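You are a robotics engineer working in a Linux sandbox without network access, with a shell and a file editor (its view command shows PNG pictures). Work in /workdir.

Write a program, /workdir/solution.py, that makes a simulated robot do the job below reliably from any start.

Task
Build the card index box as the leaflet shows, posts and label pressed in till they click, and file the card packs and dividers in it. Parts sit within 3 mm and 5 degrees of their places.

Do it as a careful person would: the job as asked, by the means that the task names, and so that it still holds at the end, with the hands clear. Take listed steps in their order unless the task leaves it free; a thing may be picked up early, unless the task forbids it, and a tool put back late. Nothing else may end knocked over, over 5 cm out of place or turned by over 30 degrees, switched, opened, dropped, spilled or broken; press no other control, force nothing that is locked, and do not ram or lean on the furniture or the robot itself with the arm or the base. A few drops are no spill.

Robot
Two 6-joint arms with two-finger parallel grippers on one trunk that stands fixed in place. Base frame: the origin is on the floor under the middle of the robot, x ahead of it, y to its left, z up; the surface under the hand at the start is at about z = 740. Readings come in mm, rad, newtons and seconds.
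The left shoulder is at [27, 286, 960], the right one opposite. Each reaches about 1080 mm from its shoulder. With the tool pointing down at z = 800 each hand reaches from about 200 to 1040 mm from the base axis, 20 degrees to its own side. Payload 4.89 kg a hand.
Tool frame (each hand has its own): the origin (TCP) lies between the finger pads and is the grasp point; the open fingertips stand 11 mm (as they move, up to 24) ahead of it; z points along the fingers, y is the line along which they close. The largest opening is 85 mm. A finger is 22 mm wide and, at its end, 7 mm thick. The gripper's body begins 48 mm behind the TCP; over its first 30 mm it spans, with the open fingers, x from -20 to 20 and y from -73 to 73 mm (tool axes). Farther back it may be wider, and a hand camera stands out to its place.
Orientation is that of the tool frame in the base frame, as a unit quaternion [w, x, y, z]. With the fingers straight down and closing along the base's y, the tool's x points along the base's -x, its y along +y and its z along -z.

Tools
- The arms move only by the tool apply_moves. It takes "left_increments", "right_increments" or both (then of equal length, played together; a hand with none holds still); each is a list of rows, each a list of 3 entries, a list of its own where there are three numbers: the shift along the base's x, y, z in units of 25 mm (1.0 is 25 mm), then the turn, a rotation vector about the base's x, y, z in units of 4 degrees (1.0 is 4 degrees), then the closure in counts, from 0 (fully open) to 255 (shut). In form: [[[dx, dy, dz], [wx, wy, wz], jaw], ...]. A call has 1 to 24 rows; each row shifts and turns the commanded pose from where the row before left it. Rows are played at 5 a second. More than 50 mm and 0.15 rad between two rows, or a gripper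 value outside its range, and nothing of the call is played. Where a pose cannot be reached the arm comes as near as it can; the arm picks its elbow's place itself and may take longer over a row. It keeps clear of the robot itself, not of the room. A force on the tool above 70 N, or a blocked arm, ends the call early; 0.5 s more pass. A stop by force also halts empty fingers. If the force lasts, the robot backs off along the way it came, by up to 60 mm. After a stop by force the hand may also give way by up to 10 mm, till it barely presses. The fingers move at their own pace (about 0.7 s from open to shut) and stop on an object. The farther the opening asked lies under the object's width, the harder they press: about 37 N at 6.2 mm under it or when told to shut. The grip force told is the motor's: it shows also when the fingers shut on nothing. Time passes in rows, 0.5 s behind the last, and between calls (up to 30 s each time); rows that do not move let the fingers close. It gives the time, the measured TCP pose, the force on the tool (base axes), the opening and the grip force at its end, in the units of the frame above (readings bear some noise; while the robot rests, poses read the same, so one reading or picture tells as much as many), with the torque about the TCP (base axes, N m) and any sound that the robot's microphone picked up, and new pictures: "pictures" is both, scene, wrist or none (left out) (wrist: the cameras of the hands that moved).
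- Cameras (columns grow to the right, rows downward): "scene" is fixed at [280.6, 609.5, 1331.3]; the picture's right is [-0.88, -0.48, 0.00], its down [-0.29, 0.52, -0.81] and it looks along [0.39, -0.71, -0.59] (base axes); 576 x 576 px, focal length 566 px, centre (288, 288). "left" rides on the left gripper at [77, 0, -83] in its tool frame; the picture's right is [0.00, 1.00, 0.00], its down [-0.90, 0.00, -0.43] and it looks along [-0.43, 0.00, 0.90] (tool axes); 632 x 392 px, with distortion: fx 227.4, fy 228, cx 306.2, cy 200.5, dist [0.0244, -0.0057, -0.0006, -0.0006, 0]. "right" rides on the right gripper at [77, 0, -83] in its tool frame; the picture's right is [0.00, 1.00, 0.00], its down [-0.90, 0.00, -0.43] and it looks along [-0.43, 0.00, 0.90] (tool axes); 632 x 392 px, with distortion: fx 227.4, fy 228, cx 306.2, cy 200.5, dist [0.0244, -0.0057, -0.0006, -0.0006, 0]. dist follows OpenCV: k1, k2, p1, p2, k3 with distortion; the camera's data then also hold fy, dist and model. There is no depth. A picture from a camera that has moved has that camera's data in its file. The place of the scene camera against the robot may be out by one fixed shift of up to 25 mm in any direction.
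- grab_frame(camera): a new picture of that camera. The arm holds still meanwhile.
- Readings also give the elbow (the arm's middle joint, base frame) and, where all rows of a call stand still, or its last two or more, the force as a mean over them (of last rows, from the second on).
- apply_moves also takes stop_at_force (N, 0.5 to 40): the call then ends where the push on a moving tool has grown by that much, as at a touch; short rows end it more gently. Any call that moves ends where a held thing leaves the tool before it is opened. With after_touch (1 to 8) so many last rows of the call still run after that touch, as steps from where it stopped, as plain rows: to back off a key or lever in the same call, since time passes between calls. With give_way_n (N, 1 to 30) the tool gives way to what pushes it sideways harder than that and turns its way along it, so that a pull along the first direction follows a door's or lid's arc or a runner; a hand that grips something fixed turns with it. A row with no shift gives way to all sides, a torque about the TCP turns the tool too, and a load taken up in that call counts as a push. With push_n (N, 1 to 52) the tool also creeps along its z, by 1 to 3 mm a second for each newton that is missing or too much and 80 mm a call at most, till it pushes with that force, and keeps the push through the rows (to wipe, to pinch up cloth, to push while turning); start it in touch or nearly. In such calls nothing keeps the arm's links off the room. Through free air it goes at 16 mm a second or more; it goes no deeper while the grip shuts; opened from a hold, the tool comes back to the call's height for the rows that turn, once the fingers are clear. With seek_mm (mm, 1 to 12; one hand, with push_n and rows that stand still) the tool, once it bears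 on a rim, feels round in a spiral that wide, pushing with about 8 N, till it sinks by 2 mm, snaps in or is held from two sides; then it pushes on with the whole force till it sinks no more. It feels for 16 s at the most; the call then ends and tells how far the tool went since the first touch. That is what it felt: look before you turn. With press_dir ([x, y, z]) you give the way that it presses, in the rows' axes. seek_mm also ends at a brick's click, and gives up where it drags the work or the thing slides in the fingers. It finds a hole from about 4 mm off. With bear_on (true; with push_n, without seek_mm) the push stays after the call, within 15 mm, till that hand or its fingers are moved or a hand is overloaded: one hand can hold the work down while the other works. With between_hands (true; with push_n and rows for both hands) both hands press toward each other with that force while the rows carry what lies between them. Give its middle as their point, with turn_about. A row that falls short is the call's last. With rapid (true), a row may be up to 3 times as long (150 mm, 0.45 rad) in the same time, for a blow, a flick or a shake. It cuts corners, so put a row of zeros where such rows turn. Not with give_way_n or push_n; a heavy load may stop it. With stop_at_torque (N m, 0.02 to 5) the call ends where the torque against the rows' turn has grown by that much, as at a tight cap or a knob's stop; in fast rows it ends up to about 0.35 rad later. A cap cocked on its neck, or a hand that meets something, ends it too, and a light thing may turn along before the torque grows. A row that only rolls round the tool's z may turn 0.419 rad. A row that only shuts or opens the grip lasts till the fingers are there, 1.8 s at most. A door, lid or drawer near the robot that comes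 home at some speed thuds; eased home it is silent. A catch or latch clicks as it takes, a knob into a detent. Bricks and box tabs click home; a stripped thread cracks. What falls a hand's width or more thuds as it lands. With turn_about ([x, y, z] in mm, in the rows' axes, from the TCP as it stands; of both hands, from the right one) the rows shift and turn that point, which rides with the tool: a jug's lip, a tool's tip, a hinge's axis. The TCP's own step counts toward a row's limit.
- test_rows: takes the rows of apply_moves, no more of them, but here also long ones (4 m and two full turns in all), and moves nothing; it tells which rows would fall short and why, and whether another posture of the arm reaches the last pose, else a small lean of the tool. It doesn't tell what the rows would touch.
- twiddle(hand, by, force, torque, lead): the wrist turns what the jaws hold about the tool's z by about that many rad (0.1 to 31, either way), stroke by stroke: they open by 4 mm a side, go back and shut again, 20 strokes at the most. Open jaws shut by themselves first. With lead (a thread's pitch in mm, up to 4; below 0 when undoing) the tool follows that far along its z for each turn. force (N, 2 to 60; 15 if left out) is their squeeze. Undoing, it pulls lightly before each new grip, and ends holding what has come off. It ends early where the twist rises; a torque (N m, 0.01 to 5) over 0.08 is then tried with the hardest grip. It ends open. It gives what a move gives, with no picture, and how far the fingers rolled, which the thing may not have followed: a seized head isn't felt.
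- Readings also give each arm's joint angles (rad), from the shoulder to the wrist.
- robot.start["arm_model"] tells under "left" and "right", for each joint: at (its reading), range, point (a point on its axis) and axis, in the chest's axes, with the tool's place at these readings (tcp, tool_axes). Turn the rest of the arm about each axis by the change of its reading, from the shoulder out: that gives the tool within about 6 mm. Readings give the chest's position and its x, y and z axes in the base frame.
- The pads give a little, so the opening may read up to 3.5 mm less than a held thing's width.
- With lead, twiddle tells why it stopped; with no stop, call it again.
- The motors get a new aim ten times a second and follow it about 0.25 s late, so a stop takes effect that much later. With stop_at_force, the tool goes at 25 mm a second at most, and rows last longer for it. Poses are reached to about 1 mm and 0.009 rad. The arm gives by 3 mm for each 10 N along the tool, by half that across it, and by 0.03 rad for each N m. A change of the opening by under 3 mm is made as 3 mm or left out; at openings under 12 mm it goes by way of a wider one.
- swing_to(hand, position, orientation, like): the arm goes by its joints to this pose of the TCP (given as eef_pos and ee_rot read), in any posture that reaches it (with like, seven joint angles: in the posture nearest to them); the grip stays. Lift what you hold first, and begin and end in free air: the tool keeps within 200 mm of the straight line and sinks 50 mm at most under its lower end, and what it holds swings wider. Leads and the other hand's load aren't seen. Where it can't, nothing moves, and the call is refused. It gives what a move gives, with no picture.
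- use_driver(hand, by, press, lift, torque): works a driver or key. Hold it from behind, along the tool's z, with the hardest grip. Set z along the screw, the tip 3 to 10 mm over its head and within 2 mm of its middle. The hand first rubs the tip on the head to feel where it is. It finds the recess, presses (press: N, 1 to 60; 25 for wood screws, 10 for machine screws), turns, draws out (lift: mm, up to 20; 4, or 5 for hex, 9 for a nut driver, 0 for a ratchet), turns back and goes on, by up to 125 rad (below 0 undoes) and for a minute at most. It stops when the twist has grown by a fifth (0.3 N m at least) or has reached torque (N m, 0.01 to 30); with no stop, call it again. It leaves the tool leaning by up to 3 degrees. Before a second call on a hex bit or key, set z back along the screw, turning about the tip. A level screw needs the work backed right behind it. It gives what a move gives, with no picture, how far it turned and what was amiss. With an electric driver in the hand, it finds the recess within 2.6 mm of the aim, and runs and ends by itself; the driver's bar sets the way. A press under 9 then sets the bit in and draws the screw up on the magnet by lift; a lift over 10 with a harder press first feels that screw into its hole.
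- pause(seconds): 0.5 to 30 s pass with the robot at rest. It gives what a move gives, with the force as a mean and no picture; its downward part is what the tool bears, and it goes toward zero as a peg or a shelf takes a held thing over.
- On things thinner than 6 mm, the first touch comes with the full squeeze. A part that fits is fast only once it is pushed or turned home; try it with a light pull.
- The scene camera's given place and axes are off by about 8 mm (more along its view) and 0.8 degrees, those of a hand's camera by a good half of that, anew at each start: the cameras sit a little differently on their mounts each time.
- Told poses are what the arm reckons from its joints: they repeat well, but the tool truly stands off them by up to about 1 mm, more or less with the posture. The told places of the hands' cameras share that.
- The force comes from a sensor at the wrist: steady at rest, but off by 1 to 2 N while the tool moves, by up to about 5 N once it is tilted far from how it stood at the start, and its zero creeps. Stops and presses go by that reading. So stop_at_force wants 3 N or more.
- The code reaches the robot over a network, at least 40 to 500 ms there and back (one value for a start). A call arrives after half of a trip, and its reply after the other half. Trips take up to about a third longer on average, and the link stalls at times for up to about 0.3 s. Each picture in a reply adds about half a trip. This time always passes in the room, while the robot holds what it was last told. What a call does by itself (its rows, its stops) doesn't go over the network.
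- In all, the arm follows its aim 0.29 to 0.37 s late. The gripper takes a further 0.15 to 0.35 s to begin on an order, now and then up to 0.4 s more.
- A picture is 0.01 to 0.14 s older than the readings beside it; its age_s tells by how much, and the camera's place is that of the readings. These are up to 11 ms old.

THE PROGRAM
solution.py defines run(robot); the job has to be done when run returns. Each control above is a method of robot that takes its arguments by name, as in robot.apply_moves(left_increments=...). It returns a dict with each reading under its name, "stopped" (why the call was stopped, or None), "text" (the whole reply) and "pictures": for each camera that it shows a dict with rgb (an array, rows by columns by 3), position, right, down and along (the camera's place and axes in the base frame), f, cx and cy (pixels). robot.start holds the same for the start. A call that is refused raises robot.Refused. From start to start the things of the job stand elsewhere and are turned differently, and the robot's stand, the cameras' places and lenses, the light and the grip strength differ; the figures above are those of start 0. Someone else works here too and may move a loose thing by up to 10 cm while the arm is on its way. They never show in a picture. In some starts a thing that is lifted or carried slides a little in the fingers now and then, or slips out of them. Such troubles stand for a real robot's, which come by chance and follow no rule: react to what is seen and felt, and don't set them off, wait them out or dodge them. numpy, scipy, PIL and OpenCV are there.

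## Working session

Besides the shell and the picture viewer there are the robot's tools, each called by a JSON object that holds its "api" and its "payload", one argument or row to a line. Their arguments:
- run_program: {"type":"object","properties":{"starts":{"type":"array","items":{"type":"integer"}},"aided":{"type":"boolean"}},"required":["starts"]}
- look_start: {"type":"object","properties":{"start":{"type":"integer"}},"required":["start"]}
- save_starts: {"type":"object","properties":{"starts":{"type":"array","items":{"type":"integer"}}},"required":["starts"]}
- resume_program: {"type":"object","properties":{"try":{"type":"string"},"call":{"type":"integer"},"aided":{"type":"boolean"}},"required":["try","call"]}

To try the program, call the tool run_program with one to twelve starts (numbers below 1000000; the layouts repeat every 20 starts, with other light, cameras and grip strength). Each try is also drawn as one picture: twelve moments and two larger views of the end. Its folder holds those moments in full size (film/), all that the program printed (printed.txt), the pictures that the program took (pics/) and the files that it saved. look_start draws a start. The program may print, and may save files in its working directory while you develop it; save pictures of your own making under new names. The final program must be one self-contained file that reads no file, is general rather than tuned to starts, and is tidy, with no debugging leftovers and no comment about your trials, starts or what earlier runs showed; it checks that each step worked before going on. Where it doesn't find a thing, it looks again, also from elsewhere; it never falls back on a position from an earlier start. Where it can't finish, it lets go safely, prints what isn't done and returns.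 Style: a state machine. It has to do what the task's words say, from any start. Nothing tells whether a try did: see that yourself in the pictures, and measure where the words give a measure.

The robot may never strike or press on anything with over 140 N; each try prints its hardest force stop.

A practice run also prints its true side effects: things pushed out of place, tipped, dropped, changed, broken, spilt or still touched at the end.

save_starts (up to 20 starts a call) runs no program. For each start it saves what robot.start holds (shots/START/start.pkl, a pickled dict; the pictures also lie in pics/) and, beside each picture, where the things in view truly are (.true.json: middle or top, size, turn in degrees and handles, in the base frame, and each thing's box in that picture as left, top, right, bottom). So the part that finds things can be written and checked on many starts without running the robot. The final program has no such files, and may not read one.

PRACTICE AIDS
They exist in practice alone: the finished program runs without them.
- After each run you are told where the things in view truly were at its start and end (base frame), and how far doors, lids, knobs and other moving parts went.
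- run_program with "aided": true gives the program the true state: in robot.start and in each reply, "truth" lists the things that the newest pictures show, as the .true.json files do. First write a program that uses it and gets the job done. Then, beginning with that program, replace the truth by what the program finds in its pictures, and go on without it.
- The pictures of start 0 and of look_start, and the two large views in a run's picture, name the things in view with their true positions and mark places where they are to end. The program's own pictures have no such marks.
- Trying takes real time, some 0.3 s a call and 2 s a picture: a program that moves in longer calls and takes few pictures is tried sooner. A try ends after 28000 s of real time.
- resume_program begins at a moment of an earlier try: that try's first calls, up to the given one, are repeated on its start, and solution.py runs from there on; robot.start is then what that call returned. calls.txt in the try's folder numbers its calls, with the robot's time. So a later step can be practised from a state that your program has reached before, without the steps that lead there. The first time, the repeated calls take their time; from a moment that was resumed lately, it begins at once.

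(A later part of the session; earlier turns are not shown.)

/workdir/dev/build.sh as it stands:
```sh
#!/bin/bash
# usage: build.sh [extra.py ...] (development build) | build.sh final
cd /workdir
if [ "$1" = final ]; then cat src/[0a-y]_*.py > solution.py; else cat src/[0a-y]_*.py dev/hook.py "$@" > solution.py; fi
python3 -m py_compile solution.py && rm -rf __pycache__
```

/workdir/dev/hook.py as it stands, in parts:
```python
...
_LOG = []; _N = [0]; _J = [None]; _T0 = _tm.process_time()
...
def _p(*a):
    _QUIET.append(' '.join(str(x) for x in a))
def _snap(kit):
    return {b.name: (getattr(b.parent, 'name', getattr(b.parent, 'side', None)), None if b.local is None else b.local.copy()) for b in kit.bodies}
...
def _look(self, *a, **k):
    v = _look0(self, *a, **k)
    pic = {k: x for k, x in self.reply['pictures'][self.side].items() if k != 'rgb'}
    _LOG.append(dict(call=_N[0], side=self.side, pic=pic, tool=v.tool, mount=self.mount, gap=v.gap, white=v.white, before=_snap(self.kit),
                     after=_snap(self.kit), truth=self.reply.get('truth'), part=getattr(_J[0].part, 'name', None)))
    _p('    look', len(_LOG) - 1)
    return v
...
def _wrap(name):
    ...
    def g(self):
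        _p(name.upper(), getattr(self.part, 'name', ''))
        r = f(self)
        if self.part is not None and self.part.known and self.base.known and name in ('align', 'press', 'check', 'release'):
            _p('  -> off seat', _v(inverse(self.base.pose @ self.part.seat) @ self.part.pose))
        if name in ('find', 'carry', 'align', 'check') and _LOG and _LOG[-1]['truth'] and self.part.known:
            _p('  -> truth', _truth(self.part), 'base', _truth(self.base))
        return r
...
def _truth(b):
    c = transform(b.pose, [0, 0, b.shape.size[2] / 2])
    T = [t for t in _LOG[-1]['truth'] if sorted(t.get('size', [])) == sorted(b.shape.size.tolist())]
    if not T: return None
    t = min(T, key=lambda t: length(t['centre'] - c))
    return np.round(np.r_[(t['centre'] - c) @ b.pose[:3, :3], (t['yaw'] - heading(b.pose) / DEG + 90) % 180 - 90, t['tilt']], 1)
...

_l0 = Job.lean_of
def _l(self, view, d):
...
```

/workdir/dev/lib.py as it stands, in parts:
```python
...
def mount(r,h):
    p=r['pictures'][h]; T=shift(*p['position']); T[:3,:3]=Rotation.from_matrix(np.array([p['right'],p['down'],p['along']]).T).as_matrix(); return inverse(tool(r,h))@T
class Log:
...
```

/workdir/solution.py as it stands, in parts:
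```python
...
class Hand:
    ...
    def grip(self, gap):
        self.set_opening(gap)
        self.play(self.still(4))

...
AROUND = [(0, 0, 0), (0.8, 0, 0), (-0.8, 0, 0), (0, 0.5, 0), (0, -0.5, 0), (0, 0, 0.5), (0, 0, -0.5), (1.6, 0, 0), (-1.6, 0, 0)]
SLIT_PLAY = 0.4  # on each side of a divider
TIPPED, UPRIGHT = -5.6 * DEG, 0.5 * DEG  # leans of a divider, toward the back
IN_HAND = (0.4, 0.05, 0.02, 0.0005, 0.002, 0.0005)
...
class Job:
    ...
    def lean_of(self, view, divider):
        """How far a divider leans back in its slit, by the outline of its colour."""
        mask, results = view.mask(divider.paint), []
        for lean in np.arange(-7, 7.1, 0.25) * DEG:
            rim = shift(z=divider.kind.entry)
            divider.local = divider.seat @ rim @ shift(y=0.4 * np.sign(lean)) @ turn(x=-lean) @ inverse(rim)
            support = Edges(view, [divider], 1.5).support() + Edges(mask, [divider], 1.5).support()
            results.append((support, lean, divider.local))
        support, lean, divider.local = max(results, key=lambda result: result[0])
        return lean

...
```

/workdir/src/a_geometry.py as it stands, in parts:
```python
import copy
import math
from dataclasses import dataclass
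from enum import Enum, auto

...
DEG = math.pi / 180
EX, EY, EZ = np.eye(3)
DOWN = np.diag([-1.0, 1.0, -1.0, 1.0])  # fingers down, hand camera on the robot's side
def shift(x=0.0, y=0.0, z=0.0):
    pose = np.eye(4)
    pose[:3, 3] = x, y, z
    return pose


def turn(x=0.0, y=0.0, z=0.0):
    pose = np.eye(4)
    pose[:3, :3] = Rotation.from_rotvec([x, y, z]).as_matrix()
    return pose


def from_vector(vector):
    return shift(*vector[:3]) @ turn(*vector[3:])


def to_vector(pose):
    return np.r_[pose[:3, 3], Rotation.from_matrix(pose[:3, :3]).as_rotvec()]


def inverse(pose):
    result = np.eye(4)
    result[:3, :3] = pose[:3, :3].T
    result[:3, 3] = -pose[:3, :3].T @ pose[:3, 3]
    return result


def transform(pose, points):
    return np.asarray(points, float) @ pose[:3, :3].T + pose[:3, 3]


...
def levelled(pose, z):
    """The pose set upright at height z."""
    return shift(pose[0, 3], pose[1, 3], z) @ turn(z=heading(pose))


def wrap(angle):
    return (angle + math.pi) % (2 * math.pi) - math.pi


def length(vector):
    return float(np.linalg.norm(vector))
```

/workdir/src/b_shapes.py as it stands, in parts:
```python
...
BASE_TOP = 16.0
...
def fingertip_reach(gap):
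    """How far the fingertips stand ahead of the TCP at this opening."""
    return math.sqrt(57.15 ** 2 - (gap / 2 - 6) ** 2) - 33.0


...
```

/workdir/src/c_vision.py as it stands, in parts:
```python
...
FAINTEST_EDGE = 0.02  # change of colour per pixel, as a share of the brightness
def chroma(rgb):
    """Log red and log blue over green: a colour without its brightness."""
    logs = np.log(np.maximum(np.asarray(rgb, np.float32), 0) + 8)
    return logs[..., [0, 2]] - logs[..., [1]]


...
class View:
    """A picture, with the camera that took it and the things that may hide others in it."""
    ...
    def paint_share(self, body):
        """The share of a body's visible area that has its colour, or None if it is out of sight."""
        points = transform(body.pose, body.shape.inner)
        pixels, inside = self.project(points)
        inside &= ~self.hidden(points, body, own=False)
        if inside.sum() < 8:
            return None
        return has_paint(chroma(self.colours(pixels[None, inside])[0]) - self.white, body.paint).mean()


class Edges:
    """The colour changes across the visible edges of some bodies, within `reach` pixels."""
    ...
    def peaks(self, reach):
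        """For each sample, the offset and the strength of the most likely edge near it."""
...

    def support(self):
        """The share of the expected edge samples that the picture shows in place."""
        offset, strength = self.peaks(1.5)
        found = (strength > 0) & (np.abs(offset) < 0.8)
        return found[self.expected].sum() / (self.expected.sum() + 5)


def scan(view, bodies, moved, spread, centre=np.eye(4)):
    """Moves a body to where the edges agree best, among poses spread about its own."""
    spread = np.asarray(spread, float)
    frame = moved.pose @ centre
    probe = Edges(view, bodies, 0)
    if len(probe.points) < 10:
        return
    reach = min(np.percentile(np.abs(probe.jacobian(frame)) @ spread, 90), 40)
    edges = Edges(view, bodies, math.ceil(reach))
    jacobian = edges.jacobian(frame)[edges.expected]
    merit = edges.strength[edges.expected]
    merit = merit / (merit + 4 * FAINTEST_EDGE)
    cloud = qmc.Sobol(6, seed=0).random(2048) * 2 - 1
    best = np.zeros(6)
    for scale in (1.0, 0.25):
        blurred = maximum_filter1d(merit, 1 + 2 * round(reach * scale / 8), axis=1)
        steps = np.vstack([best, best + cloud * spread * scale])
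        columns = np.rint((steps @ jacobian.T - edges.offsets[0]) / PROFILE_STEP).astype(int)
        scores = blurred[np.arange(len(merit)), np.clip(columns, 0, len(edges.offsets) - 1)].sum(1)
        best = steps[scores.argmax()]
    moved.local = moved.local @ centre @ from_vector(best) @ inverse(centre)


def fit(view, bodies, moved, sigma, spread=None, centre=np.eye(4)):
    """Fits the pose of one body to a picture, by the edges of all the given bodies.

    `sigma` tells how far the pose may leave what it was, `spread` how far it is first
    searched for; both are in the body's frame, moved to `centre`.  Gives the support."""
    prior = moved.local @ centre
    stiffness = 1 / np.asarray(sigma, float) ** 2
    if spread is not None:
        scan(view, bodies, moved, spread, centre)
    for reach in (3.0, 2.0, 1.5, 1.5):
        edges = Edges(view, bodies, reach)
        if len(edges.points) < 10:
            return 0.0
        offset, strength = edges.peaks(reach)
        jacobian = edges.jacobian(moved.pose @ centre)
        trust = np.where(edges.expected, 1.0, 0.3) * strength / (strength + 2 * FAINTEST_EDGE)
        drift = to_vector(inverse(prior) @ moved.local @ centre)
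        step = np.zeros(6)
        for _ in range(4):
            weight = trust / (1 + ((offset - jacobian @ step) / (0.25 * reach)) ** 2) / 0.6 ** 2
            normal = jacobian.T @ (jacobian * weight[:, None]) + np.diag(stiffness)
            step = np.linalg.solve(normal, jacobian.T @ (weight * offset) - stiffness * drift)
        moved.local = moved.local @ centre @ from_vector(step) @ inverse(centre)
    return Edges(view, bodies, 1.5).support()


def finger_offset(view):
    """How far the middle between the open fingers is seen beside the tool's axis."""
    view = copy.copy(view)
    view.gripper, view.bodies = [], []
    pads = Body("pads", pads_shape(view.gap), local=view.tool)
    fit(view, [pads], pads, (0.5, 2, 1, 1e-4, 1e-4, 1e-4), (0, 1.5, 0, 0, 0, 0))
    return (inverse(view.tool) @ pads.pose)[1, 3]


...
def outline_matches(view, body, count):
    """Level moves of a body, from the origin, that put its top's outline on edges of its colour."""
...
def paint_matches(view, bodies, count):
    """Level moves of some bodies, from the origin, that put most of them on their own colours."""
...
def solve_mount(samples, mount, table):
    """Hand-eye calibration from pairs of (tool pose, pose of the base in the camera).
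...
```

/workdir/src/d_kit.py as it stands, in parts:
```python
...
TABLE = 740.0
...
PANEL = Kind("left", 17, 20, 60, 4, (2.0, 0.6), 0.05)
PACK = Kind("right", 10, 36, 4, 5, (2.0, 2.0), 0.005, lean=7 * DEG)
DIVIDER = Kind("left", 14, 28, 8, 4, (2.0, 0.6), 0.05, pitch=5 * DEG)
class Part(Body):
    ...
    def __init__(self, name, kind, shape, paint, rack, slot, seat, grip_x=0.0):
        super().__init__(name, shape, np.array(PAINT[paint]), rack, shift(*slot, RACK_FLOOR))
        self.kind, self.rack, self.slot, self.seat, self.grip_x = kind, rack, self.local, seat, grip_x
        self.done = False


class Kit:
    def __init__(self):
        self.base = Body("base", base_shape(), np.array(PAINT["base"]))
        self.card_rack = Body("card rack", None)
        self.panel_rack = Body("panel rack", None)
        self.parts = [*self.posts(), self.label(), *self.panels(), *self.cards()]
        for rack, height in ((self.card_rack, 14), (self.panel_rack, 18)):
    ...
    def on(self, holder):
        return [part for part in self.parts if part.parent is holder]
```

```bash
cd /workdir; cp -r src src_018; cat > src/e_hand.py <<'E'
# --------------------------------------------------------------------------
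# The hands
# --------------------------------------------------------------------------

FAST, CAREFUL, GENTLE = 40.0, 12.0, 0.7  # mm for each row
ROW_TURN = 0.12  # rad for each row
SIDE_STIFFNESS = 6.7  # N for each mm that the arm gives across the tool
JAW_GAPS, JAW_COUNTS = (0, 2.8, 8.4, 18.5, 28.3, 45.1, 65.2, 85.1), (255, 245, 230, 200, 170, 120, 60, 0)
WIDEST = 85.0

ARM_AXIS = (60.0, 420.0, 960.0)  # where the left arm swivels, at the height of its shoulder
WRIST_BEHIND, WRIST_ASIDE, WRIST_LINK, ARM_REACH = 242.0, 134.0, 100.0, 810.0
ROLL_LIMIT = 170 * DEG

CARRY_HEIGHT = 975.0  # of the TCP: whatever it holds clears all things on the table
PARKING = (600.0, 420.0, 1120.0)
CLEAR_SIGHT = 12 * DEG  # the camera's free line of sight, from the tool's z toward the fingers


class Trouble(Exception):
    """The job cannot go on."""


class Slipped(Exception):
    """The part has left the fingers."""


def camera_pose(picture):
    pose = shift(*picture["position"])
    pose[:3, :3] = Rotation.from_matrix(np.c_[picture["right"], picture["down"], picture["along"]]).as_matrix()
    return pose


class Hand:
    """One arm with its gripper and its camera."""

    def __init__(self, robot, side, kit):
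        self.robot, self.side, self.kit = robot, side, kit
        self.sign = 1 if side == "left" else -1
        self.clicked = False
        self.holding = 0.0  # the width of what the fingers hold
        self.take(robot.start)
        self.aim, self.jaw = self.pose, 0
        self.told_mount = self.mount = inverse(self.pose) @ camera_pose(robot.start["pictures"][side])
        self.white = np.zeros(2)

    def take(self, reply):
        w, x, y, z = reply[f"{self.side}_ee_rot"]
        self.pose = shift(*reply[f"{self.side}_eef_pos"])
        self.pose[:3, :3] = Rotation.from_quat([x, y, z, w]).as_matrix()
        self.force = np.array(reply.get(f"{self.side}_mean force", reply[f"{self.side}_wrist_force"]), float)
        self.gap = reply[f"{self.side}_finger_gap"]
        self.reply = reply
        self.clicked |= "snap" in reply.get("heard", "")

    # ---- what the arm can reach

    def wrist(self, pose):
        """Where the wrist is from the arm's axis, and the level direction in which the arm stretches."""
        wrist = transform(pose, [0, 0, -WRIST_BEHIND]) - np.multiply(ARM_AXIS, [1, self.sign, 1])
        swivel = self.sign * math.asin(min(WRIST_ASIDE / length(wrist[:2]), 1))
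        return wrist, unit(turn(z=swivel)[:3, :2] @ wrist[:2])

    def overreach(self, pose):
        """How far a tool pose has to move toward the arm's axis to be within reach."""
        wrist, outward = self.wrist(pose)
        link = WRIST_LINK * unit([-pose[2, 2], pose[:3, 2] @ outward])
        farthest = math.hypot(math.sqrt(max(ARM_REACH ** 2 - (wrist[2] - link[1]) ** 2, 0)) + link[0], WRIST_ASIDE)
        return unit([*wrist[:2], 0]) * min(farthest - length(wrist[:2]), 0)

    def roll(self, pose):
        """The angle of the last joint."""
        unrolled = np.cross(np.cross(EZ, self.wrist(pose)[1]), pose[:3, 2])
        return math.atan2(-unrolled @ pose[:3, 1], unrolled @ pose[:3, 0])

    def reaches(self, pose):
        return abs(self.roll(pose)) < ROLL_LIMIT and not self.overreach(pose).any()

    # ---- moving

    def rows_to(self, target, speed):
        """Rows from the aim to the target: in a straight line, as far as that is within reach."""
        start, rows = self.aim, []
        step = target[:3, 3] - start[:3, 3]
        spin = Rotation.from_matrix(target[:3, :3] @ start[:3, :3].T).as_rotvec()
        count = max(1, math.ceil(length(step) / speed), math.ceil(length(spin) / ROW_TURN))
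        for share in np.arange(1, count + 1) / count:
            pose = turn(*spin * share) @ start
            pose[:3, 3] = start[:3, 3] + step * share
            pose[:3, 3] += self.overreach(pose)
            stride = pose[:3, 3] - self.aim[:3, 3]
            parts = max(1, math.ceil(length(stride) / 48))
            rows += [[(stride / parts / 25).tolist(), (spin / count / parts / (4 * DEG)).tolist(), self.jaw]] * parts
            self.aim = pose
        return rows

    def still(self, count):
        return [[[0, 0, 0], [0, 0, 0], self.jaw]] * count

    def play(self, rows, **options):
        """Plays rows, and tells whether they ran to their end."""
        for first in range(0, len(rows), 24):
            self.take(self.robot.apply_moves(**{f"{self.side}_increments": rows[first:first + 24]}, **options))
            stopped = self.reply["stopped"] or "out of reach" * ("out of reach" in self.reply["text"])
            if stopped or "push_n" in options:
                self.aim = self.pose
            if self.holding and (self.gap < self.holding / 2 or "left the tool" in stopped):
                self.holding = 0.0
                raise Slipped
            if stopped:
                return False
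        return True

    def move(self, *targets, speed=FAST, **options):
        return self.play([row for target in targets for row in self.rows_to(target, speed)], **options)

    def home_in(self, target, speed):
        """Moves to the target, and makes up for what the arm falls short of it."""
        self.move(target, speed=speed)
        for _ in range(3):
            error = target[:3, 3] - self.pose[:3, 3]
            if np.all(np.abs(error @ target[:3, :3]) < (1.2, 0.5, 0.7)):
                break
            self.move(shift(*error) @ self.aim, speed=speed)

    def travel(self, target):
        """Up, across and down, with the last joint turning the way that is free."""
        start, end = (shift(z=max(CARRY_HEIGHT - pose[2, 3], 0)) @ pose for pose in (self.aim, target))
        middle = shift(*(start[:3, 3] + end[:3, 3]) / 2) @ DOWN
        middle = middle @ turn(z=(self.roll(start) + self.roll(end)) / 2 - self.roll(middle))
        step = to_vector(inverse(self.aim) @ target)
        way = [start, middle, end] if length(step[:2]) > 20 or length(step[3:]) > 0.2 else []
        if not self.move(*way, target):
            raise Trouble(f"the {self.side} arm was stopped on its way")

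    def park(self):
        self.travel(shift(PARKING[0], PARKING[1] * self.sign, PARKING[2]) @ DOWN)

    # ---- gripping

    def set_opening(self, gap):
        self.jaw = int(round(np.interp(gap, JAW_GAPS, JAW_COUNTS)))

    def open_to(self, gap):
        self.holding = 0.0
        self.set_opening(gap)
        self.play(self.still(4))

    def close_on(self, width):
        """Shuts the fingers, and tells whether they hold something of this width."""
        self.open_to(0)
        if max(width - 3.5, width / 2) < self.gap < width + 1.5:
            self.holding = self.gap
        return bool(self.holding)

    # ---- looking

    def facing(self, point, distance, tool):
        """The tool pose, turned like `tool`, from which the camera has a free sight of a point."""
        sight = self.mount[:3, 3] + distance * np.array([-math.sin(CLEAR_SIGHT), 0, math.cos(CLEAR_SIGHT)])
        return shift(*(point - transform(tool, sight))) @ tool

    def look(self):
        self.play(self.still(1), pictures="wrist")
        picture = self.reply["pictures"][self.side]
        self.aim = self.pose = camera_pose(picture) @ inverse(self.told_mount)
        return View(picture, self.pose, self.mount, self.gap, self.white, self.kit.bodies)


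E
python3 - <<'E'
p='/workdir/src/a_geometry.py'; s=open(p).read()
s=s.replace('''def wrap(angle):
    return (angle + math.pi) % (2 * math.pi) - math.pi


''','')
s=s.rstrip('\n')+'''


def unit(vectors):
    vectors = np.asarray(vectors, float)
    return vectors / np.maximum(np.linalg.norm(vectors, axis=-1, keepdims=True), 1e-9)


'''
s=s.replace("import math\n","import math\nfrom collections import Counter\n")
open(p,'w').write(s)
E
grep -n "wrap(" src/*.py
cat > src/f_job.py <<'E'
# --------------------------------------------------------------------------
# Finding the things that stand on the table
# --------------------------------------------------------------------------

SURVEY_PLACES = ((650, 0), (740, 0), (560, 0), (650, 130), (650, -130))
SURVEY_DISTANCE = 400.0
CALIBRATION_VIEWS = ((0, 0), (85, 18), (85, -12), (0, 18), (-85, -12), (-85, 18))  # yaw and tilt, degrees

# How far a pose may be off: shifts along and turns about the thing's x, y and z
ON_TABLE = (20, 20, 0.05, 0.0002, 0.0002, 0.2)
UNCALIBRATED = (20, 20, 10, 0.03, 0.03, 0.2)
NEAR = (8, 8, 3, 0, 0, 0.05)
WIDE = (14, 14, 8, 0, 0, 0.06)
IN_HAND = (0.4, 0.05, 0.02, 0.0005, 0.002, 0.0005)


def track(view, kit, holder):
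    """Fits a thing that stands on the table to a new picture, and tells whether it is there."""
    before = holder.local
    holder.local = levelled(before, TABLE)
    bodies = [holder] + [part for part in kit.on(holder) if part.kind.sway < 0.04]
    found = fit([view], bodies, holder, ON_TABLE, NEAR) > (0.55 if holder is kit.base else 0.45)
    if not found:
        holder.local = before
    return found


def search_view(view, kit, holder):
    """Searches a whole picture for a thing that stands on the table, with all that it holds."""
    before, holder.local = holder.local, shift(z=TABLE)
    bodies = [holder] + kit.on(holder)
    painted = [body for body in bodies if body.paint is not None]
    if holder is kit.base:
        moves = [move @ turn(z=quarter * 90 * DEG) for move in outline_matches(view, holder, 2)
                 for quarter in range(4)]
    else:
        moves = paint_matches(view, [body for body in painted if length(body.paint) > 0.3], 3)
    results = []
    for move in moves:
        holder.local = move @ shift(z=TABLE)
        support = fit([view], bodies, holder, (20, 20, 5, 0.01, 0.01, 0.2), WIDE)
        results.append((support + np.mean([view.paint_share(body) for body in painted]), support, holder.local))
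    score, support, best = max(results, key=lambda result: result[0])
    found = support > (0.75 if holder is kit.base else 0.5) and score > 1.1
    holder.local = levelled(best, TABLE) if found else before
    return found


def search(hand, holder):
    """Looks over the table from one place after another, and tells whether the thing was found."""
    across = 0 if holder is hand.kit.base else 220 * hand.sign
    if not hand.holding:
        hand.set_opening(WIDEST)
    for x, y in SURVEY_PLACES:
        hand.travel(hand.facing([x, across + y, TABLE], SURVEY_DISTANCE, turn(y=CLEAR_SIGHT) @ DOWN))
        view = hand.look()
        if not hand.white.any():
            hand.white = view.white = np.median(chroma(view.rgb[:len(view.rgb) // 2]), axis=(0, 1))
        if search_view(view, hand.kit, holder):
            return True
    return False


def calibrate_camera(hand):
    """Measures how the camera sits on the hand, by looking at the base from several sides."""
    base, samples, views = hand.kit.base, [], []
    for yaw, tilt in CALIBRATION_VIEWS:
        target = hand.facing(transform(base.pose, [0, 0, BASE_TOP]), 190, turn(z=yaw * DEG) @ turn(y=tilt * DEG) @ DOWN)
        if samples:
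            hand.move(target)
        else:
            hand.travel(target)
        view = hand.look()
        base.local = levelled(base.pose, TABLE)
        if fit([view], [base], base, UNCALIBRATED, WIDE) < 0.7:
            return False
        samples.append((view.tool, inverse(view.camera) @ base.pose))
        hand.mount, base.local, misfit = solve_mount(samples, hand.told_mount, TABLE)
        if misfit > 0.8:
            return False
        views.append(view)
    for view in views:
        view.camera = view.tool @ hand.mount
    hand.mount = shift(y=-np.median([finger_offset(view) for view in views])) @ hand.mount
    return True


def stands_in_place(view, part):
    """Fits a part that stands in a slot, and tells whether it is there."""
    sway, play = part.kind.sway, part.kind.slack[0] / 2
    support = fit([view], [part], part, (play, 1, 0.02, sway, 0.0002, 0.01), (play, 2, 0, 1.2 * sway, 0, 0.01))
    return support > 0.6 or (support > 0.4 and part.kind is not PANEL and view.paint_share(part) > 0.6)


def lean_of(view, divider):
    """How far a divider leans back in its slit, by the outline of its colour."""
    mask, rim, results = view.mask(divider.paint), shift(z=divider.kind.entry), []
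    for lean in np.arange(-7, 7.1, 0.25) * DEG:
        divider.local = divider.seat @ rim @ shift(y=SLIT_PLAY * np.sign(lean)) @ turn(x=-lean) @ inverse(rim)
        support = Edges(view, [divider], 1.5).support() + Edges(mask, [divider], 1.5).support()
        results.append((support, lean, divider.local))
    support, lean, divider.local = max(results, key=lambda result: result[0])
    return lean


E
cat > src/h_job.py <<'E'
# --------------------------------------------------------------------------
# The job
# --------------------------------------------------------------------------

MOST_VISITS = 14  # to one state for one part
CORNER_INSET = 4.0  # a divider's first corner goes in this far from the end of its slit
TIPPED, RAISED = -5.6 * DEG, 0.7 * DEG  # leans of a divider, toward the back
UPRIGHT = (-1.0 * DEG, 2.6 * DEG)

# Offsets (along, across, skew) at which a part is offered again when it has not gone in
ACROSS = ((0, -1, 0), (0, 1, 0), (0, -2, 0), (0, 2, 0))
AROUND = ((0, 0, 0), (0.8, 0, 0), (-0.8, 0, 0), (0, 0.5, 0), (0, -0.5, 0), (0, 0, 0.5), (0, 0, -0.5),
          (1.6, 0, 0), (-1.6, 0, 0))


class State(Enum):
    """Each state is the method of Job that bears its name, and gives the next state."""
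    CALIBRATE = auto()
    NEXT_STEP = auto()
    FIND = auto()
    GRASP = auto()
    CARRY = auto()
    GAUGE = auto()
    ALIGN = auto()
    INSERT = auto()
    FEEL = auto()
    SEAT = auto()
    SETTLE = auto()
    RELEASE = auto()
    PRESS = auto()
    CHECK = auto()
    STRAIGHTEN = auto()
    LOST = auto()
    LOCATE = auto()
    PICK_UP = auto()
    HAND_OVER = auto()
    REVIEW = auto()
    GIVE_UP = auto()
    FINISH = auto()
    DONE = auto()


class Job:
    def __init__(self, robot):
        self.robot, self.kit = robot, Kit()
        self.base = self.kit.base
        self.hands = {side: Hand(robot, side, self.kit) for side in ("left", "right")}
        self.hand = self.part = None
        self.grip = None  # the tool in the part's frame, as it is meant to hold the part
        self.held = None  # the part in the tool's frame, as it was taken
        self.visits = Counter()
        self.reviewed = False

    def run(self):
        state = State.CALIBRATE
        while state is not State.DONE:
            try:
                self.visits[state] += 1
                if self.visits[state] > MOST_VISITS:
                    raise Trouble(f"too many attempts at the {self.part.name}")
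                state = getattr(self, state.name.lower())()
            except Slipped:
                state = State.FINISH if self.visits[State.GIVE_UP] else State.LOST
            except (Trouble, self.robot.Refused) as trouble:
                print(f"Cannot go on: {trouble}.")
                state = {State.GIVE_UP: State.FINISH, State.FINISH: State.DONE}.get(state, State.GIVE_UP)
        left = [part.name for part in self.kit.parts if not part.done]
        print(f"Not done: {', '.join(left)}." if left else "The box is built and filled.")

    # ---- helpers

    def use(self, hand):
        """Parks the other hand, and goes on with this one."""
        if hand is not self.hand:
            self.other(hand).park()
            self.hand = hand

    def other(self, hand):
        return self.hands["right" if hand.side == "left" else "left"]

    def must_find(self, holder):
        if not search(self.hand, holder):
            raise Trouble(f"the {holder.name} was not found")

    def seat_pose(self):
        return self.base.pose @ self.part.seat

    def best_grip(self):
        """Of the two ways round to hold the part, the one that strains the wrist less."""
        roll, part = self.hand.roll, self.part
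        return min(part.grips(), key=lambda grip: max(abs(roll(self.seat_pose() @ grip)),
                                                      abs(roll(part.pose @ grip)) - 30 * DEG))

    def look_at_part(self):
        """A picture from above the part and a little to one side."""
        part = self.part
        above = levelled(part.pose, part.pose[2, 3]) @ shift(-part.grip_x, 0, 45) @ self.grip
        self.hand.travel(above @ shift(-35 if part.shape.size[0] > 100 else 0, -50 * np.sign(above[0, 1]), 0))
        return self.hand.look()

    def look_at_held(self):
        """Fits the held part and the base to a new picture, and tells whether the base is there."""
        view = self.hand.look()
        self.part.local = self.held
        fit([view], [self.part], self.part, IN_HAND, centre=shift(*self.grip[:3, 3]))
        return track(view, self.kit, self.base)

    def leading_point(self):
        """The point of the part's foot that goes in first, as a frame in the part's."""
        part = self.part
        x, y = part.shape.size[:2] / 2
        return shift(math.copysign(x, part.grip_x) * bool(part.kind.pitch), -y * bool(part.kind.lean))

    def goal(self, height):
        """Where the part is on its way in, this far from the seat."""
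        kind, lead = self.part.kind, self.leading_point()
        end = np.sign(lead[0, 3])
        slant = shift(-end * CORNER_INSET, 3 * kind.lean) @ turn(x=kind.lean, y=end * kind.pitch)
        rim = lead @ shift(z=kind.entry)
        return self.seat_pose() @ rim @ slant @ shift(z=height) @ inverse(rim)

    def tool_for(self, height):
        return self.goal(height) @ inverse(self.part.local)

    def height_over_seat(self):
        return (inverse(self.seat_pose()) @ self.part.pose @ self.leading_point())[2, 3]

    def entered(self):
        return self.height_over_seat() < self.part.kind.entry - 2.5

    def line_up(self, goal, tolerance=0.25):
        """Corrects the aim until the readings put the part's foot at the goal."""
        hand, part, lead = self.hand, self.part, self.leading_point()
        for attempt in range(6):
            foot = part.pose @ lead
            error = to_vector(inverse(foot) @ goal @ lead)
            skew = abs(error[5]) * part.shape.size[0] / 2
            if attempt and max(abs(error[0]) / 1.5, abs(error[1]), skew, abs(error[2]) / 4) < tolerance:
                return
            error[3:5] *= length(error[3:5]) > 0.5 * DEG
            error[5] *= skew > 0.2
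            aim = foot @ from_vector(error) @ inverse(foot) @ hand.aim
            hand.move(shift(z=4) @ aim, aim, speed=6)

    def advance(self, height, **options):
        """Moves the part along its own height till it is this far over the seat; False at a touch."""
        step = self.part.pose[:3, 2] * (height - self.height_over_seat())
        return self.hand.move(shift(*step) @ self.hand.aim, **options)

    def poke(self, along=0.0, across=0.0, skew=0.0):
        """Offers the part to its seat, and tells whether it went in."""
        kind = self.part.kind
        self.line_up(self.goal(kind.entry + 2) @ shift(along, across) @ turn(z=2 * skew / self.part.shape.size[0]))
        self.advance(kind.entry - 5.5, speed=GENTLE, stop_at_force=kind.push)
        return self.entered()

    def retry(self):
        self.advance(self.part.kind.entry + 15, speed=CAREFUL)
        return State.CARRY

    # ---- states: getting ready

    def calibrate(self):
        for hand in self.hands.values():
            self.use(hand)
            for _ in range(4):
                hand.mount = hand.told_mount
                self.must_find(self.base)
                if calibrate_camera(hand):
                    break
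            else:
                raise Trouble(f"the {hand.side} camera could not be calibrated")
        return State.NEXT_STEP

    def next_step(self):
        waiting = [part for part in self.kit.parts if not part.done]
        if not waiting:
            return State.REVIEW
        self.part = waiting[0]
        self.use(self.hands[self.part.kind.side])
        self.visits.clear()
        return State.FIND

    # ---- states: fetching a part

    def find(self):
        part = self.part
        if not part.known:
            self.must_find(part.parent)
        self.grip = self.best_grip()
        self.hand.set_opening(part.kind.opening)
        view = self.look_at_part()
        if part.parent is None:
            if track(view, self.kit, part):
                return State.GRASP
        elif not track(view, self.kit, part.parent):
            self.must_find(part.parent)
            return State.FIND
        else:
            part.local = part.slot
            if stands_in_place(view, part):
                return State.GRASP
        part.parent, part.local, part.last_seen = None, None, part.pose
        return State.FIND if part.kind is PACK and search(self.hand, part) else State.LOCATE

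    def grasp(self):
        hand, part = self.hand, self.part
        upright = levelled(part.pose, part.pose[2, 3])
        target = upright @ self.grip
        hand.move(shift(z=45) @ target, speed=25)
        if not (hand.move(target, speed=5, stop_at_force=8) and hand.close_on(part.shape.size[1])):
            return State.LOST
        x, _, z = (inverse(upright) @ hand.pose)[:3, 3] - self.grip[:3, 3]
        self.held = inverse(shift(x, 0, z) @ self.grip)
        part.parent, part.local = hand, self.held
        hand.move(shift(z=20) @ hand.aim, speed=5)
        return State.CARRY

    def carry(self):
        self.hand.travel(self.tool_for(CARRY_HEIGHT - self.tool_for(0)[2, 3]))
        if self.look_at_held():
            return State.GAUGE
        self.must_find(self.base)
        return State.CARRY

    # ---- states: putting it in

    def gauge(self):
        """Touches the rim beside the seat, which tells how far the part sticks out of the fingers."""
        part, entry, beside = self.part, self.part.kind.entry, shift(y=-3.5)
        self.hand.move(self.goal(entry + 16) @ beside @ inverse(part.local), speed=10, stop_at_force=5)
        self.line_up(self.goal(entry + 12) @ beside, 0.6)
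        if self.advance(entry - 4, speed=GENTLE, stop_at_force=4):
            return self.retry()
        slide = self.height_over_seat() - entry
        if abs(slide) > 0.8:
            part.local = self.held = self.held @ shift(z=-slide)
        return State.ALIGN

    def align(self):
        self.hand.move(shift(z=4) @ self.hand.aim, self.tool_for(self.part.kind.entry + 8), speed=10)
        return State.INSERT if self.look_at_held() else self.retry()

    def insert(self):
        self.hand.clicked = False
        return State.SEAT if self.poke() else State.FEEL

    def feel(self):
        """Feels for the seat round the place where the part has met the rim."""
        kind = self.part.kind
        if kind.clicks:
            self.hand.play(self.hand.still(2), push_n=8, seek_mm=4)
        else:
            any(self.poke(*offset) for offset in (ACROSS if kind.pitch else AROUND))
        return State.SEAT if self.entered() else self.retry()

    def seat(self):
        hand, part = self.hand, self.part
        if part.kind.pitch:
            lead = self.leading_point()
            end = np.sign(lead[0, 3])
            self.advance(2.5, speed=2)
            along = self.seat_pose()[:3, 0] * end
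            hand.move(shift(*along * (CORNER_INSET + 1.5)) @ hand.aim, speed=0.5, stop_at_force=3)
            corner = part.pose @ lead @ shift(z=part.kind.entry - self.height_over_seat())
            hand.move(*(corner @ turn(y=-end * part.kind.pitch * share) @ inverse(corner) @ hand.aim
                        for share in (1 / 3, 2 / 3, 1)))
        if self.height_over_seat() > 8:
            self.advance(4, speed=3, stop_at_force=9)
        self.advance(-2, speed=1, stop_at_force=part.kind.push + 2)
        if not hand.clicked and self.height_over_seat() > (5.5 if part.kind.clicks else 2.0):
            return self.retry()
        return State.SETTLE if part.kind is PACK else State.RELEASE

    def settle(self):
        """A pack has play in its bay.  It is left at the front, clear of the divider behind it."""
        hand, part = self.hand, self.part
        if not track(hand.look(), self.kit, self.base):
            return self.retry()
        seat, lead = self.seat_pose(), self.leading_point()
        x = transform(inverse(seat), part.pose[:3, 3])[0]
        goal = seat @ shift(x, -1.0, 0.3) @ lead @ turn(x=part.kind.lean) @ inverse(lead)
        hand.home_in(goal @ inverse(part.local), speed=1)
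        return State.RELEASE

    def release(self):
        hand, part = self.hand, self.part
        part.parent, part.local = self.base, part.seat
        hand.open_to(part.shape.size[1] + (4 if part.kind.lean else 6))
        hand.move(hand.aim @ shift(z=-part.kind.depth - 6), speed=5)
        return State.PRESS if part.kind.clicks and not hand.clicked else State.CHECK

    def press(self):
        """Presses on the part with the shut fingers, harder and harder till it clicks."""
        hand, part = self.hand, self.part
        top = self.seat_pose() @ shift(z=fingertip_reach(0) + part.shape.size[2] - self.grip[2, 3]) @ self.grip
        hand.set_opening(0)
        hand.travel(shift(z=12) @ top)
        hand.open_to(0)
        hand.move(shift(z=-1) @ top, speed=3, stop_at_force=5)
        for force in (14, 22, 30, 38, 46, 52):
            if not hand.clicked:
                relief = shift(*hand.force[:2] / SIDE_STIFFNESS)
                hand.play(hand.rows_to(relief @ hand.aim, FAST) + hand.still(6), push_n=force)
        home = hand.clicked or abs(hand.pose[2, 3] - top[2, 3]) < 1.2
        hand.move(shift(z=30) @ hand.aim, speed=CAREFUL)
        return State.CHECK if home else State.LOST

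    def check(self):
        """Looks whether the part stands in its seat."""
        part = self.part
        self.hand.set_opening(part.kind.opening)
        view = self.look_at_part()
        if not track(view, self.kit, self.base):
            self.must_find(self.base)
            return State.CHECK
        if part.kind is DIVIDER:
            lean_of(view, part)
        if not stands_in_place(view, part):
            return State.LOST
        part.local, part.done = part.seat, True
        return State.STRAIGHTEN if part.kind is DIVIDER else State.NEXT_STEP

    def straighten(self):
        """A divider stays upright only with its foot against the back wall of its slit.  The open
        fingers tip it forward, which levers the foot there, and then raise it, till it stays."""
        hand, part = self.hand, self.part
        lever = part.shape.size[2] - part.kind.depth - part.kind.entry
        touch = SLIT_PLAY + (part.kind.opening - part.shape.size[1]) / 2

        def tool(across, up=0.0):
            return self.seat_pose() @ shift(0, across, up) @ self.grip

        hand.set_opening(part.kind.opening)
        hand.travel(tool(0, 25))
        view = hand.look()
        if not track(view, self.kit, self.base):
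            return State.CHECK
        if UPRIGHT[0] <= lean_of(view, part) <= UPRIGHT[1]:
            return State.NEXT_STEP
        if self.visits[State.STRAIGHTEN] == MOST_VISITS:
            print(f"The {part.name} does not stay upright.")
            return State.NEXT_STEP
        if hand.move(tool(0), speed=5, stop_at_force=6):
            hand.move(tool(lever * TIPPED - touch), speed=3)
            hand.move(tool(lever * TIPPED + touch - 1), speed=8)
            hand.move(tool(lever * RAISED + touch), speed=1.5)
            hand.move(tool(0), speed=4)
        hand.move(tool(0, 25), speed=6)
        hand.play(hand.still(6))
        return State.STRAIGHTEN

    # ---- states: getting a lost part back

    def lost(self):
        hand, part = self.hand, self.part
        part.parent, part.local, part.last_seen, part.done = None, None, part.pose, False
        hand.open_to(part.kind.opening)
        hand.move(hand.aim @ shift(z=-40), speed=CAREFUL)
        return State.LOCATE

    def locate(self):
        part = self.part
        if self.visits[State.LOCATE] > 2:
            raise Trouble(f"the {part.name} was not found")
        part.parent, part.local = part.rack, part.slot
        return State.FIND

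    # ---- states: ending

    def review(self):
        """Looks at the dividers once more: the later steps may have shaken them."""
        if self.reviewed:
            return State.FINISH
        self.reviewed = True
        self.use(self.hands[DIVIDER.side])
        for self.part in self.kit.parts[:-1]:
            if self.part.kind is DIVIDER:
                self.grip = self.best_grip()
                self.visits.clear()
                while self.straighten() is State.STRAIGHTEN:
                    self.visits[State.STRAIGHTEN] += 1
        return State.FINISH

    def give_up(self):
        """Sets down what a hand holds, at the part's place in its rack."""
        part = self.part
        for hand in self.hands.values():
            if hand.holding and part.parent is hand:
                target = part.rack.pose @ part.slot @ inverse(part.local)
                hand.travel(shift(z=60) @ target)
                hand.move(target, speed=3, stop_at_force=6)
                hand.open_to(hand.gap + 10)
                hand.move(hand.aim @ shift(z=-40), speed=CAREFUL)
        return State.FINISH

    def finish(self):
        for hand in self.hands.values():
            hand.park()
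        return State.DONE


def run(robot):
    Job(robot).run()
E
git -C /workdir status >/dev/null 2>&1; mv src/f_job.py src/f_finding.py
python3 - <<'E'
p='/workdir/src/d_kit.py'; s=open(p).read()
s=s.replace('''        self.done = False

''','''        self.done = False
        self.last_seen = None  # its pose before it was lost

    def grips(self):
        """The tool in the part's frame, for the two ways round to hold it from above by its faces."""
        height = self.shape.size[2] - self.kind.depth + fingertip_reach(self.shape.size[1])
        return [shift(self.grip_x, 0, height) @ turn(z=yaw) @ DOWN for yaw in (0, math.pi)]

''',1)
open(p,'w').write(s)
p='/workdir/src/b_shapes.py'; s=open(p).read()
s=s.replace("BAY_Y =","SLIT_PLAY = 0.4  # on each side of a divider\nBAY_Y =")
open(p,'w').write(s)
p='/workdir/src/c_vision.py'; s=open(p).read()
a=s.index("def fit(view"); b=s.index("def finger_offset")
s=s[:a]+'''def fit(views, bodies, moved, sigma, spread=None, centre=np.eye(4)):
    """Fits the pose of one body to some pictures, by the edges of all the given bodies.

    `sigma` tells how far the pose may leave what it was, `spread` how far it is first
    searched for; both are in the body's frame, moved to `centre`.  Gives the support."""
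    prior = moved.local @ centre
    stiffness = 1 / np.asarray(sigma, float) ** 2
    if spread is not None:
        scan(views[0], bodies, moved, spread, centre)
    for reach in (3.0, 2.0, 1.5, 1.5):
        sets = [Edges(view, bodies, reach) for view in views]
        columns = zip(*((*edges.peaks(reach), edges.expected, edges.jacobian(moved.pose @ centre)) for edges in sets))
        offset, strength, expected, jacobian = (np.concatenate(column) for column in columns)
        if len(offset) < 10:
            return 0.0
        trust = np.where(expected, 1.0, 0.3) * strength / (strength + 2 * FAINTEST_EDGE)
        drift = to_vector(inverse(prior) @ moved.local @ centre)
        step = np.zeros(6)
        for _ in range(4):
            weight = trust / (1 + ((offset - jacobian @ step) / (0.25 * reach)) ** 2) / 0.6 ** 2
            normal = jacobian.T @ (jacobian * weight[:, None]) + np.diag(stiffness)
            step = np.linalg.solve(normal, jacobian.T @ (weight * offset) - stiffness * drift)
        moved.local = moved.local @ centre @ from_vector(step) @ inverse(centre)
    return support(views, bodies)


'''+s[b:]
a=s.index("    def support(self):"); b=s.index("def scan(")
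s=s[:a].rstrip('\n')+'''


def support(views, bodies):
    """The share of the expected edge samples that the pictures show in place."""
    found, expected = 0, 5
    for view in views:
        edges = Edges(view, bodies, 1.5)
        offset, strength = edges.peaks(1.5)
        found += np.sum((strength > 0) & (np.abs(offset) < 0.8) & edges.expected)
        expected += edges.expected.sum()
    return found / expected


'''+s[b:]
s=s.replace("fit(view, [pads]","fit([view], [pads]")
s=s.replace('''        """The share of a body's visible area that has its colour, or None if it is out of sight."""''','''        """The share of a body's visible area that has its colour."""''').replace('''        if inside.sum() < 8:
            return None''','''        if inside.sum() < 8:
            return 0.0''')
open(p,'w').write(s)
p='/workdir/src/f_finding.py'; s=open(p).read()
s=s.replace('''        support = fit([view], bodies, holder, (20, 20, 5, 0.01, 0.01, 0.2), WIDE)
        results.append((support + np.mean([view.paint_share(body) for body in painted]), support, holder.local))
    score, support, best = max(results, key=lambda result: result[0])
    found = support > (0.75''','''        edges = fit([view], bodies, holder, (20, 20, 5, 0.01, 0.01, 0.2), WIDE)
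        results.append((edges + np.mean([view.paint_share(body) for body in painted]), edges, holder.local))
    score, edges, best = max(results, key=lambda result: result[0])
    found = edges > (0.75''')
s=s.replace('''    support = fit([view], [part], part, (play''','''    edges = fit([view], [part], part, (play''').replace("return support > 0.6 or (support > 0.4","return edges > 0.6 or (edges > 0.4")
s=s.replace('''        support = Edges(view, [divider], 1.5).support() + Edges(mask, [divider], 1.5).support()
        results.append((support, lean, divider.local))
    support, lean, divider.local''','''        results.append((support([view, mask], [divider]), lean, divider.local))
    _, lean, divider.local''')
open(p,'w').write(s)
p='/workdir/dev/hook.py'; s=open(p).read()
a=s.index("_l0 = Job.lean_of")
s=s[:a]+'''_l0 = lean_of
def lean_of(view, d):
    r = _l0(view, d); _LOG[-1]['after'] = _snap(_J[0].kit)
    _p('    lean', d.name, '%.2f' % (r / DEG), 'sup %.2f' % support([view], [d]), _truth(d) if _LOG[-1]['truth'] else '')
    return r
_s0 = stands_in_place
def stands_in_place(view, part):
    r = _s0(view, part); _p('    present', part.name, _J[0]._state, r, '%.2f %.2f' % (support([view], [part]), view.paint_share(part)))
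    return r
'''
s=s.replace("        _p(name.upper(), getattr(self.part, 'name', ''))\n","        _p(name.upper(), getattr(self.part, 'name', '')); self._state = name\n")
s=s.replace("truth=self.reply.get('truth'),","truth=self.reply.get('truth'), state=getattr(_J[0], '_state', ''), last=getattr(_J[0].part, 'last_seen', None),")
open(p,'w').write(s)
E
cat > dev/flow.py <<'E'
import sys,glob,re
C={'CHECK':'K','CALIBRATE':'c','FINISH':'end','FEEL':'f','GAUGE':'g','SETTLE':'s','STRAIGHTEN':'u','FIND':'F','GRASP':'G','CARRY':'C','ALIGN':'A','INSERT':'I','RELEASE':'R','PRESS':'P','SEAT':'S'}
for d in sorted(glob.glob('/workdir/runs/%s_start*'%sys.argv[1]),key=lambda d:int(d.split('start')[1])):
    out=[];cur=[];name=''
    for l in open(d+'/trace.txt'):
        if l[0]==' ' or not l.strip(): continue
        w=l.split()
        if w[0]=='NEXT_STEP':
            if cur and ''.join(cur) not in ('FGCgAISRK','FGCgAISRPK','FGCgAISsRK','c'): out.append(name+':'+''.join(cur).replace('FGCgAISRK','.'))
            cur=[]; continue
        name=' '.join(w[1:]); cur.append(C.get(w[0],'('+w[0].lower()+')'))
    out.append(''.join(cur))
    print(d.split('_start')[1],' | '.join(out),'||',open(d+'/printed.txt').read().strip().replace('\n',' '))
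E
dev/build.sh && python3 -m pyflakes solution.py 2>/dev/null | head; python3 - <<'E'
import sys; sys.path.insert(0,'/workdir/dev')
from lib import *
import re
# check roll() against the joint readings
g=Log('023_start1'); s=pickle.load(open('/workdir/shots/0/start.pkl','rb'))
R=types.SimpleNamespace(start=s); H={h:Hand(R,h,Kit()) for h in ('left','right')}
err=[]
for blk in open('/workdir/runs/016_start19/texts.txt').read().split('#')[1:]:
    d={k:np.array(eval(v)) for k,v in re.findall(r'(\w+_(?:eef_pos|ee_rot|joint angles)): (\[.*?\])',blk)}
    for h in H:
        if h+'_eef_pos' in d: err.append((h=='left',H[h].roll(tool(d,h)),d[h+'_joint angles'][6]))
err=np.array(err)
for k in (0,1):
    e=err[err[:,0]==k]; print(np.abs(e[:,1]-e[:,2]).max(),np.abs(e[:,1]+e[:,2]).max(),e[:,2].min(),e[:,2].max())
E
```

```text
0.002685893094061864 3.6918579857710694 -1.651 1.847
3.96691387458345 0.0026076594033719314 -1.442 1.983
```

```bash
cd /workdir; python3 - <<'E'
p='/workdir/src/h_job.py'; s=open(p).read()
a=s.index("    def review(self):"); b=s.index("    def give_up(self):")
s=s[:a]+'''    def review(self):
        """Looks once more at each divider that later work may have shaken."""
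        self.reviews += 1
        if not self.shaken or self.reviews > MOST_VISITS:
            return State.FINISH
        self.take_up(self.shaken.pop())
        self.grip = self.best_grip()
        return State.STRAIGHTEN

'''+s[b:]
s=s.replace("        self.reviewed = False\n","        self.shaken, self.reviews = [], 0\n")
s=s.replace('''        self.part = waiting[0]
        self.use(self.hands[self.part.kind.side])
        self.visits.clear()
        return State.FIND
''','''        self.take_up(waiting[0])
        self.note_shaking()
        return State.FIND
''')
s=s.replace('''    def other(self, hand):''','''    def take_up(self, part):
        self.part = part
        self.visits.clear()
        self.use(self.hands[part.kind.side])

    def note_shaking(self):
        self.shaken = [part for part in self.kit.on(self.base) if part.kind is DIVIDER and part is not self.part]

    def other(self, hand):''')
s=s.replace('''        if hand.move(tool(0), speed=5, stop_at_force=6):''','''        self.note_shaking()
        if hand.move(tool(0), speed=5, stop_at_force=6):''')
open(p,'w').write(s)
E
dev/build.sh
```

```text
(no output)
```

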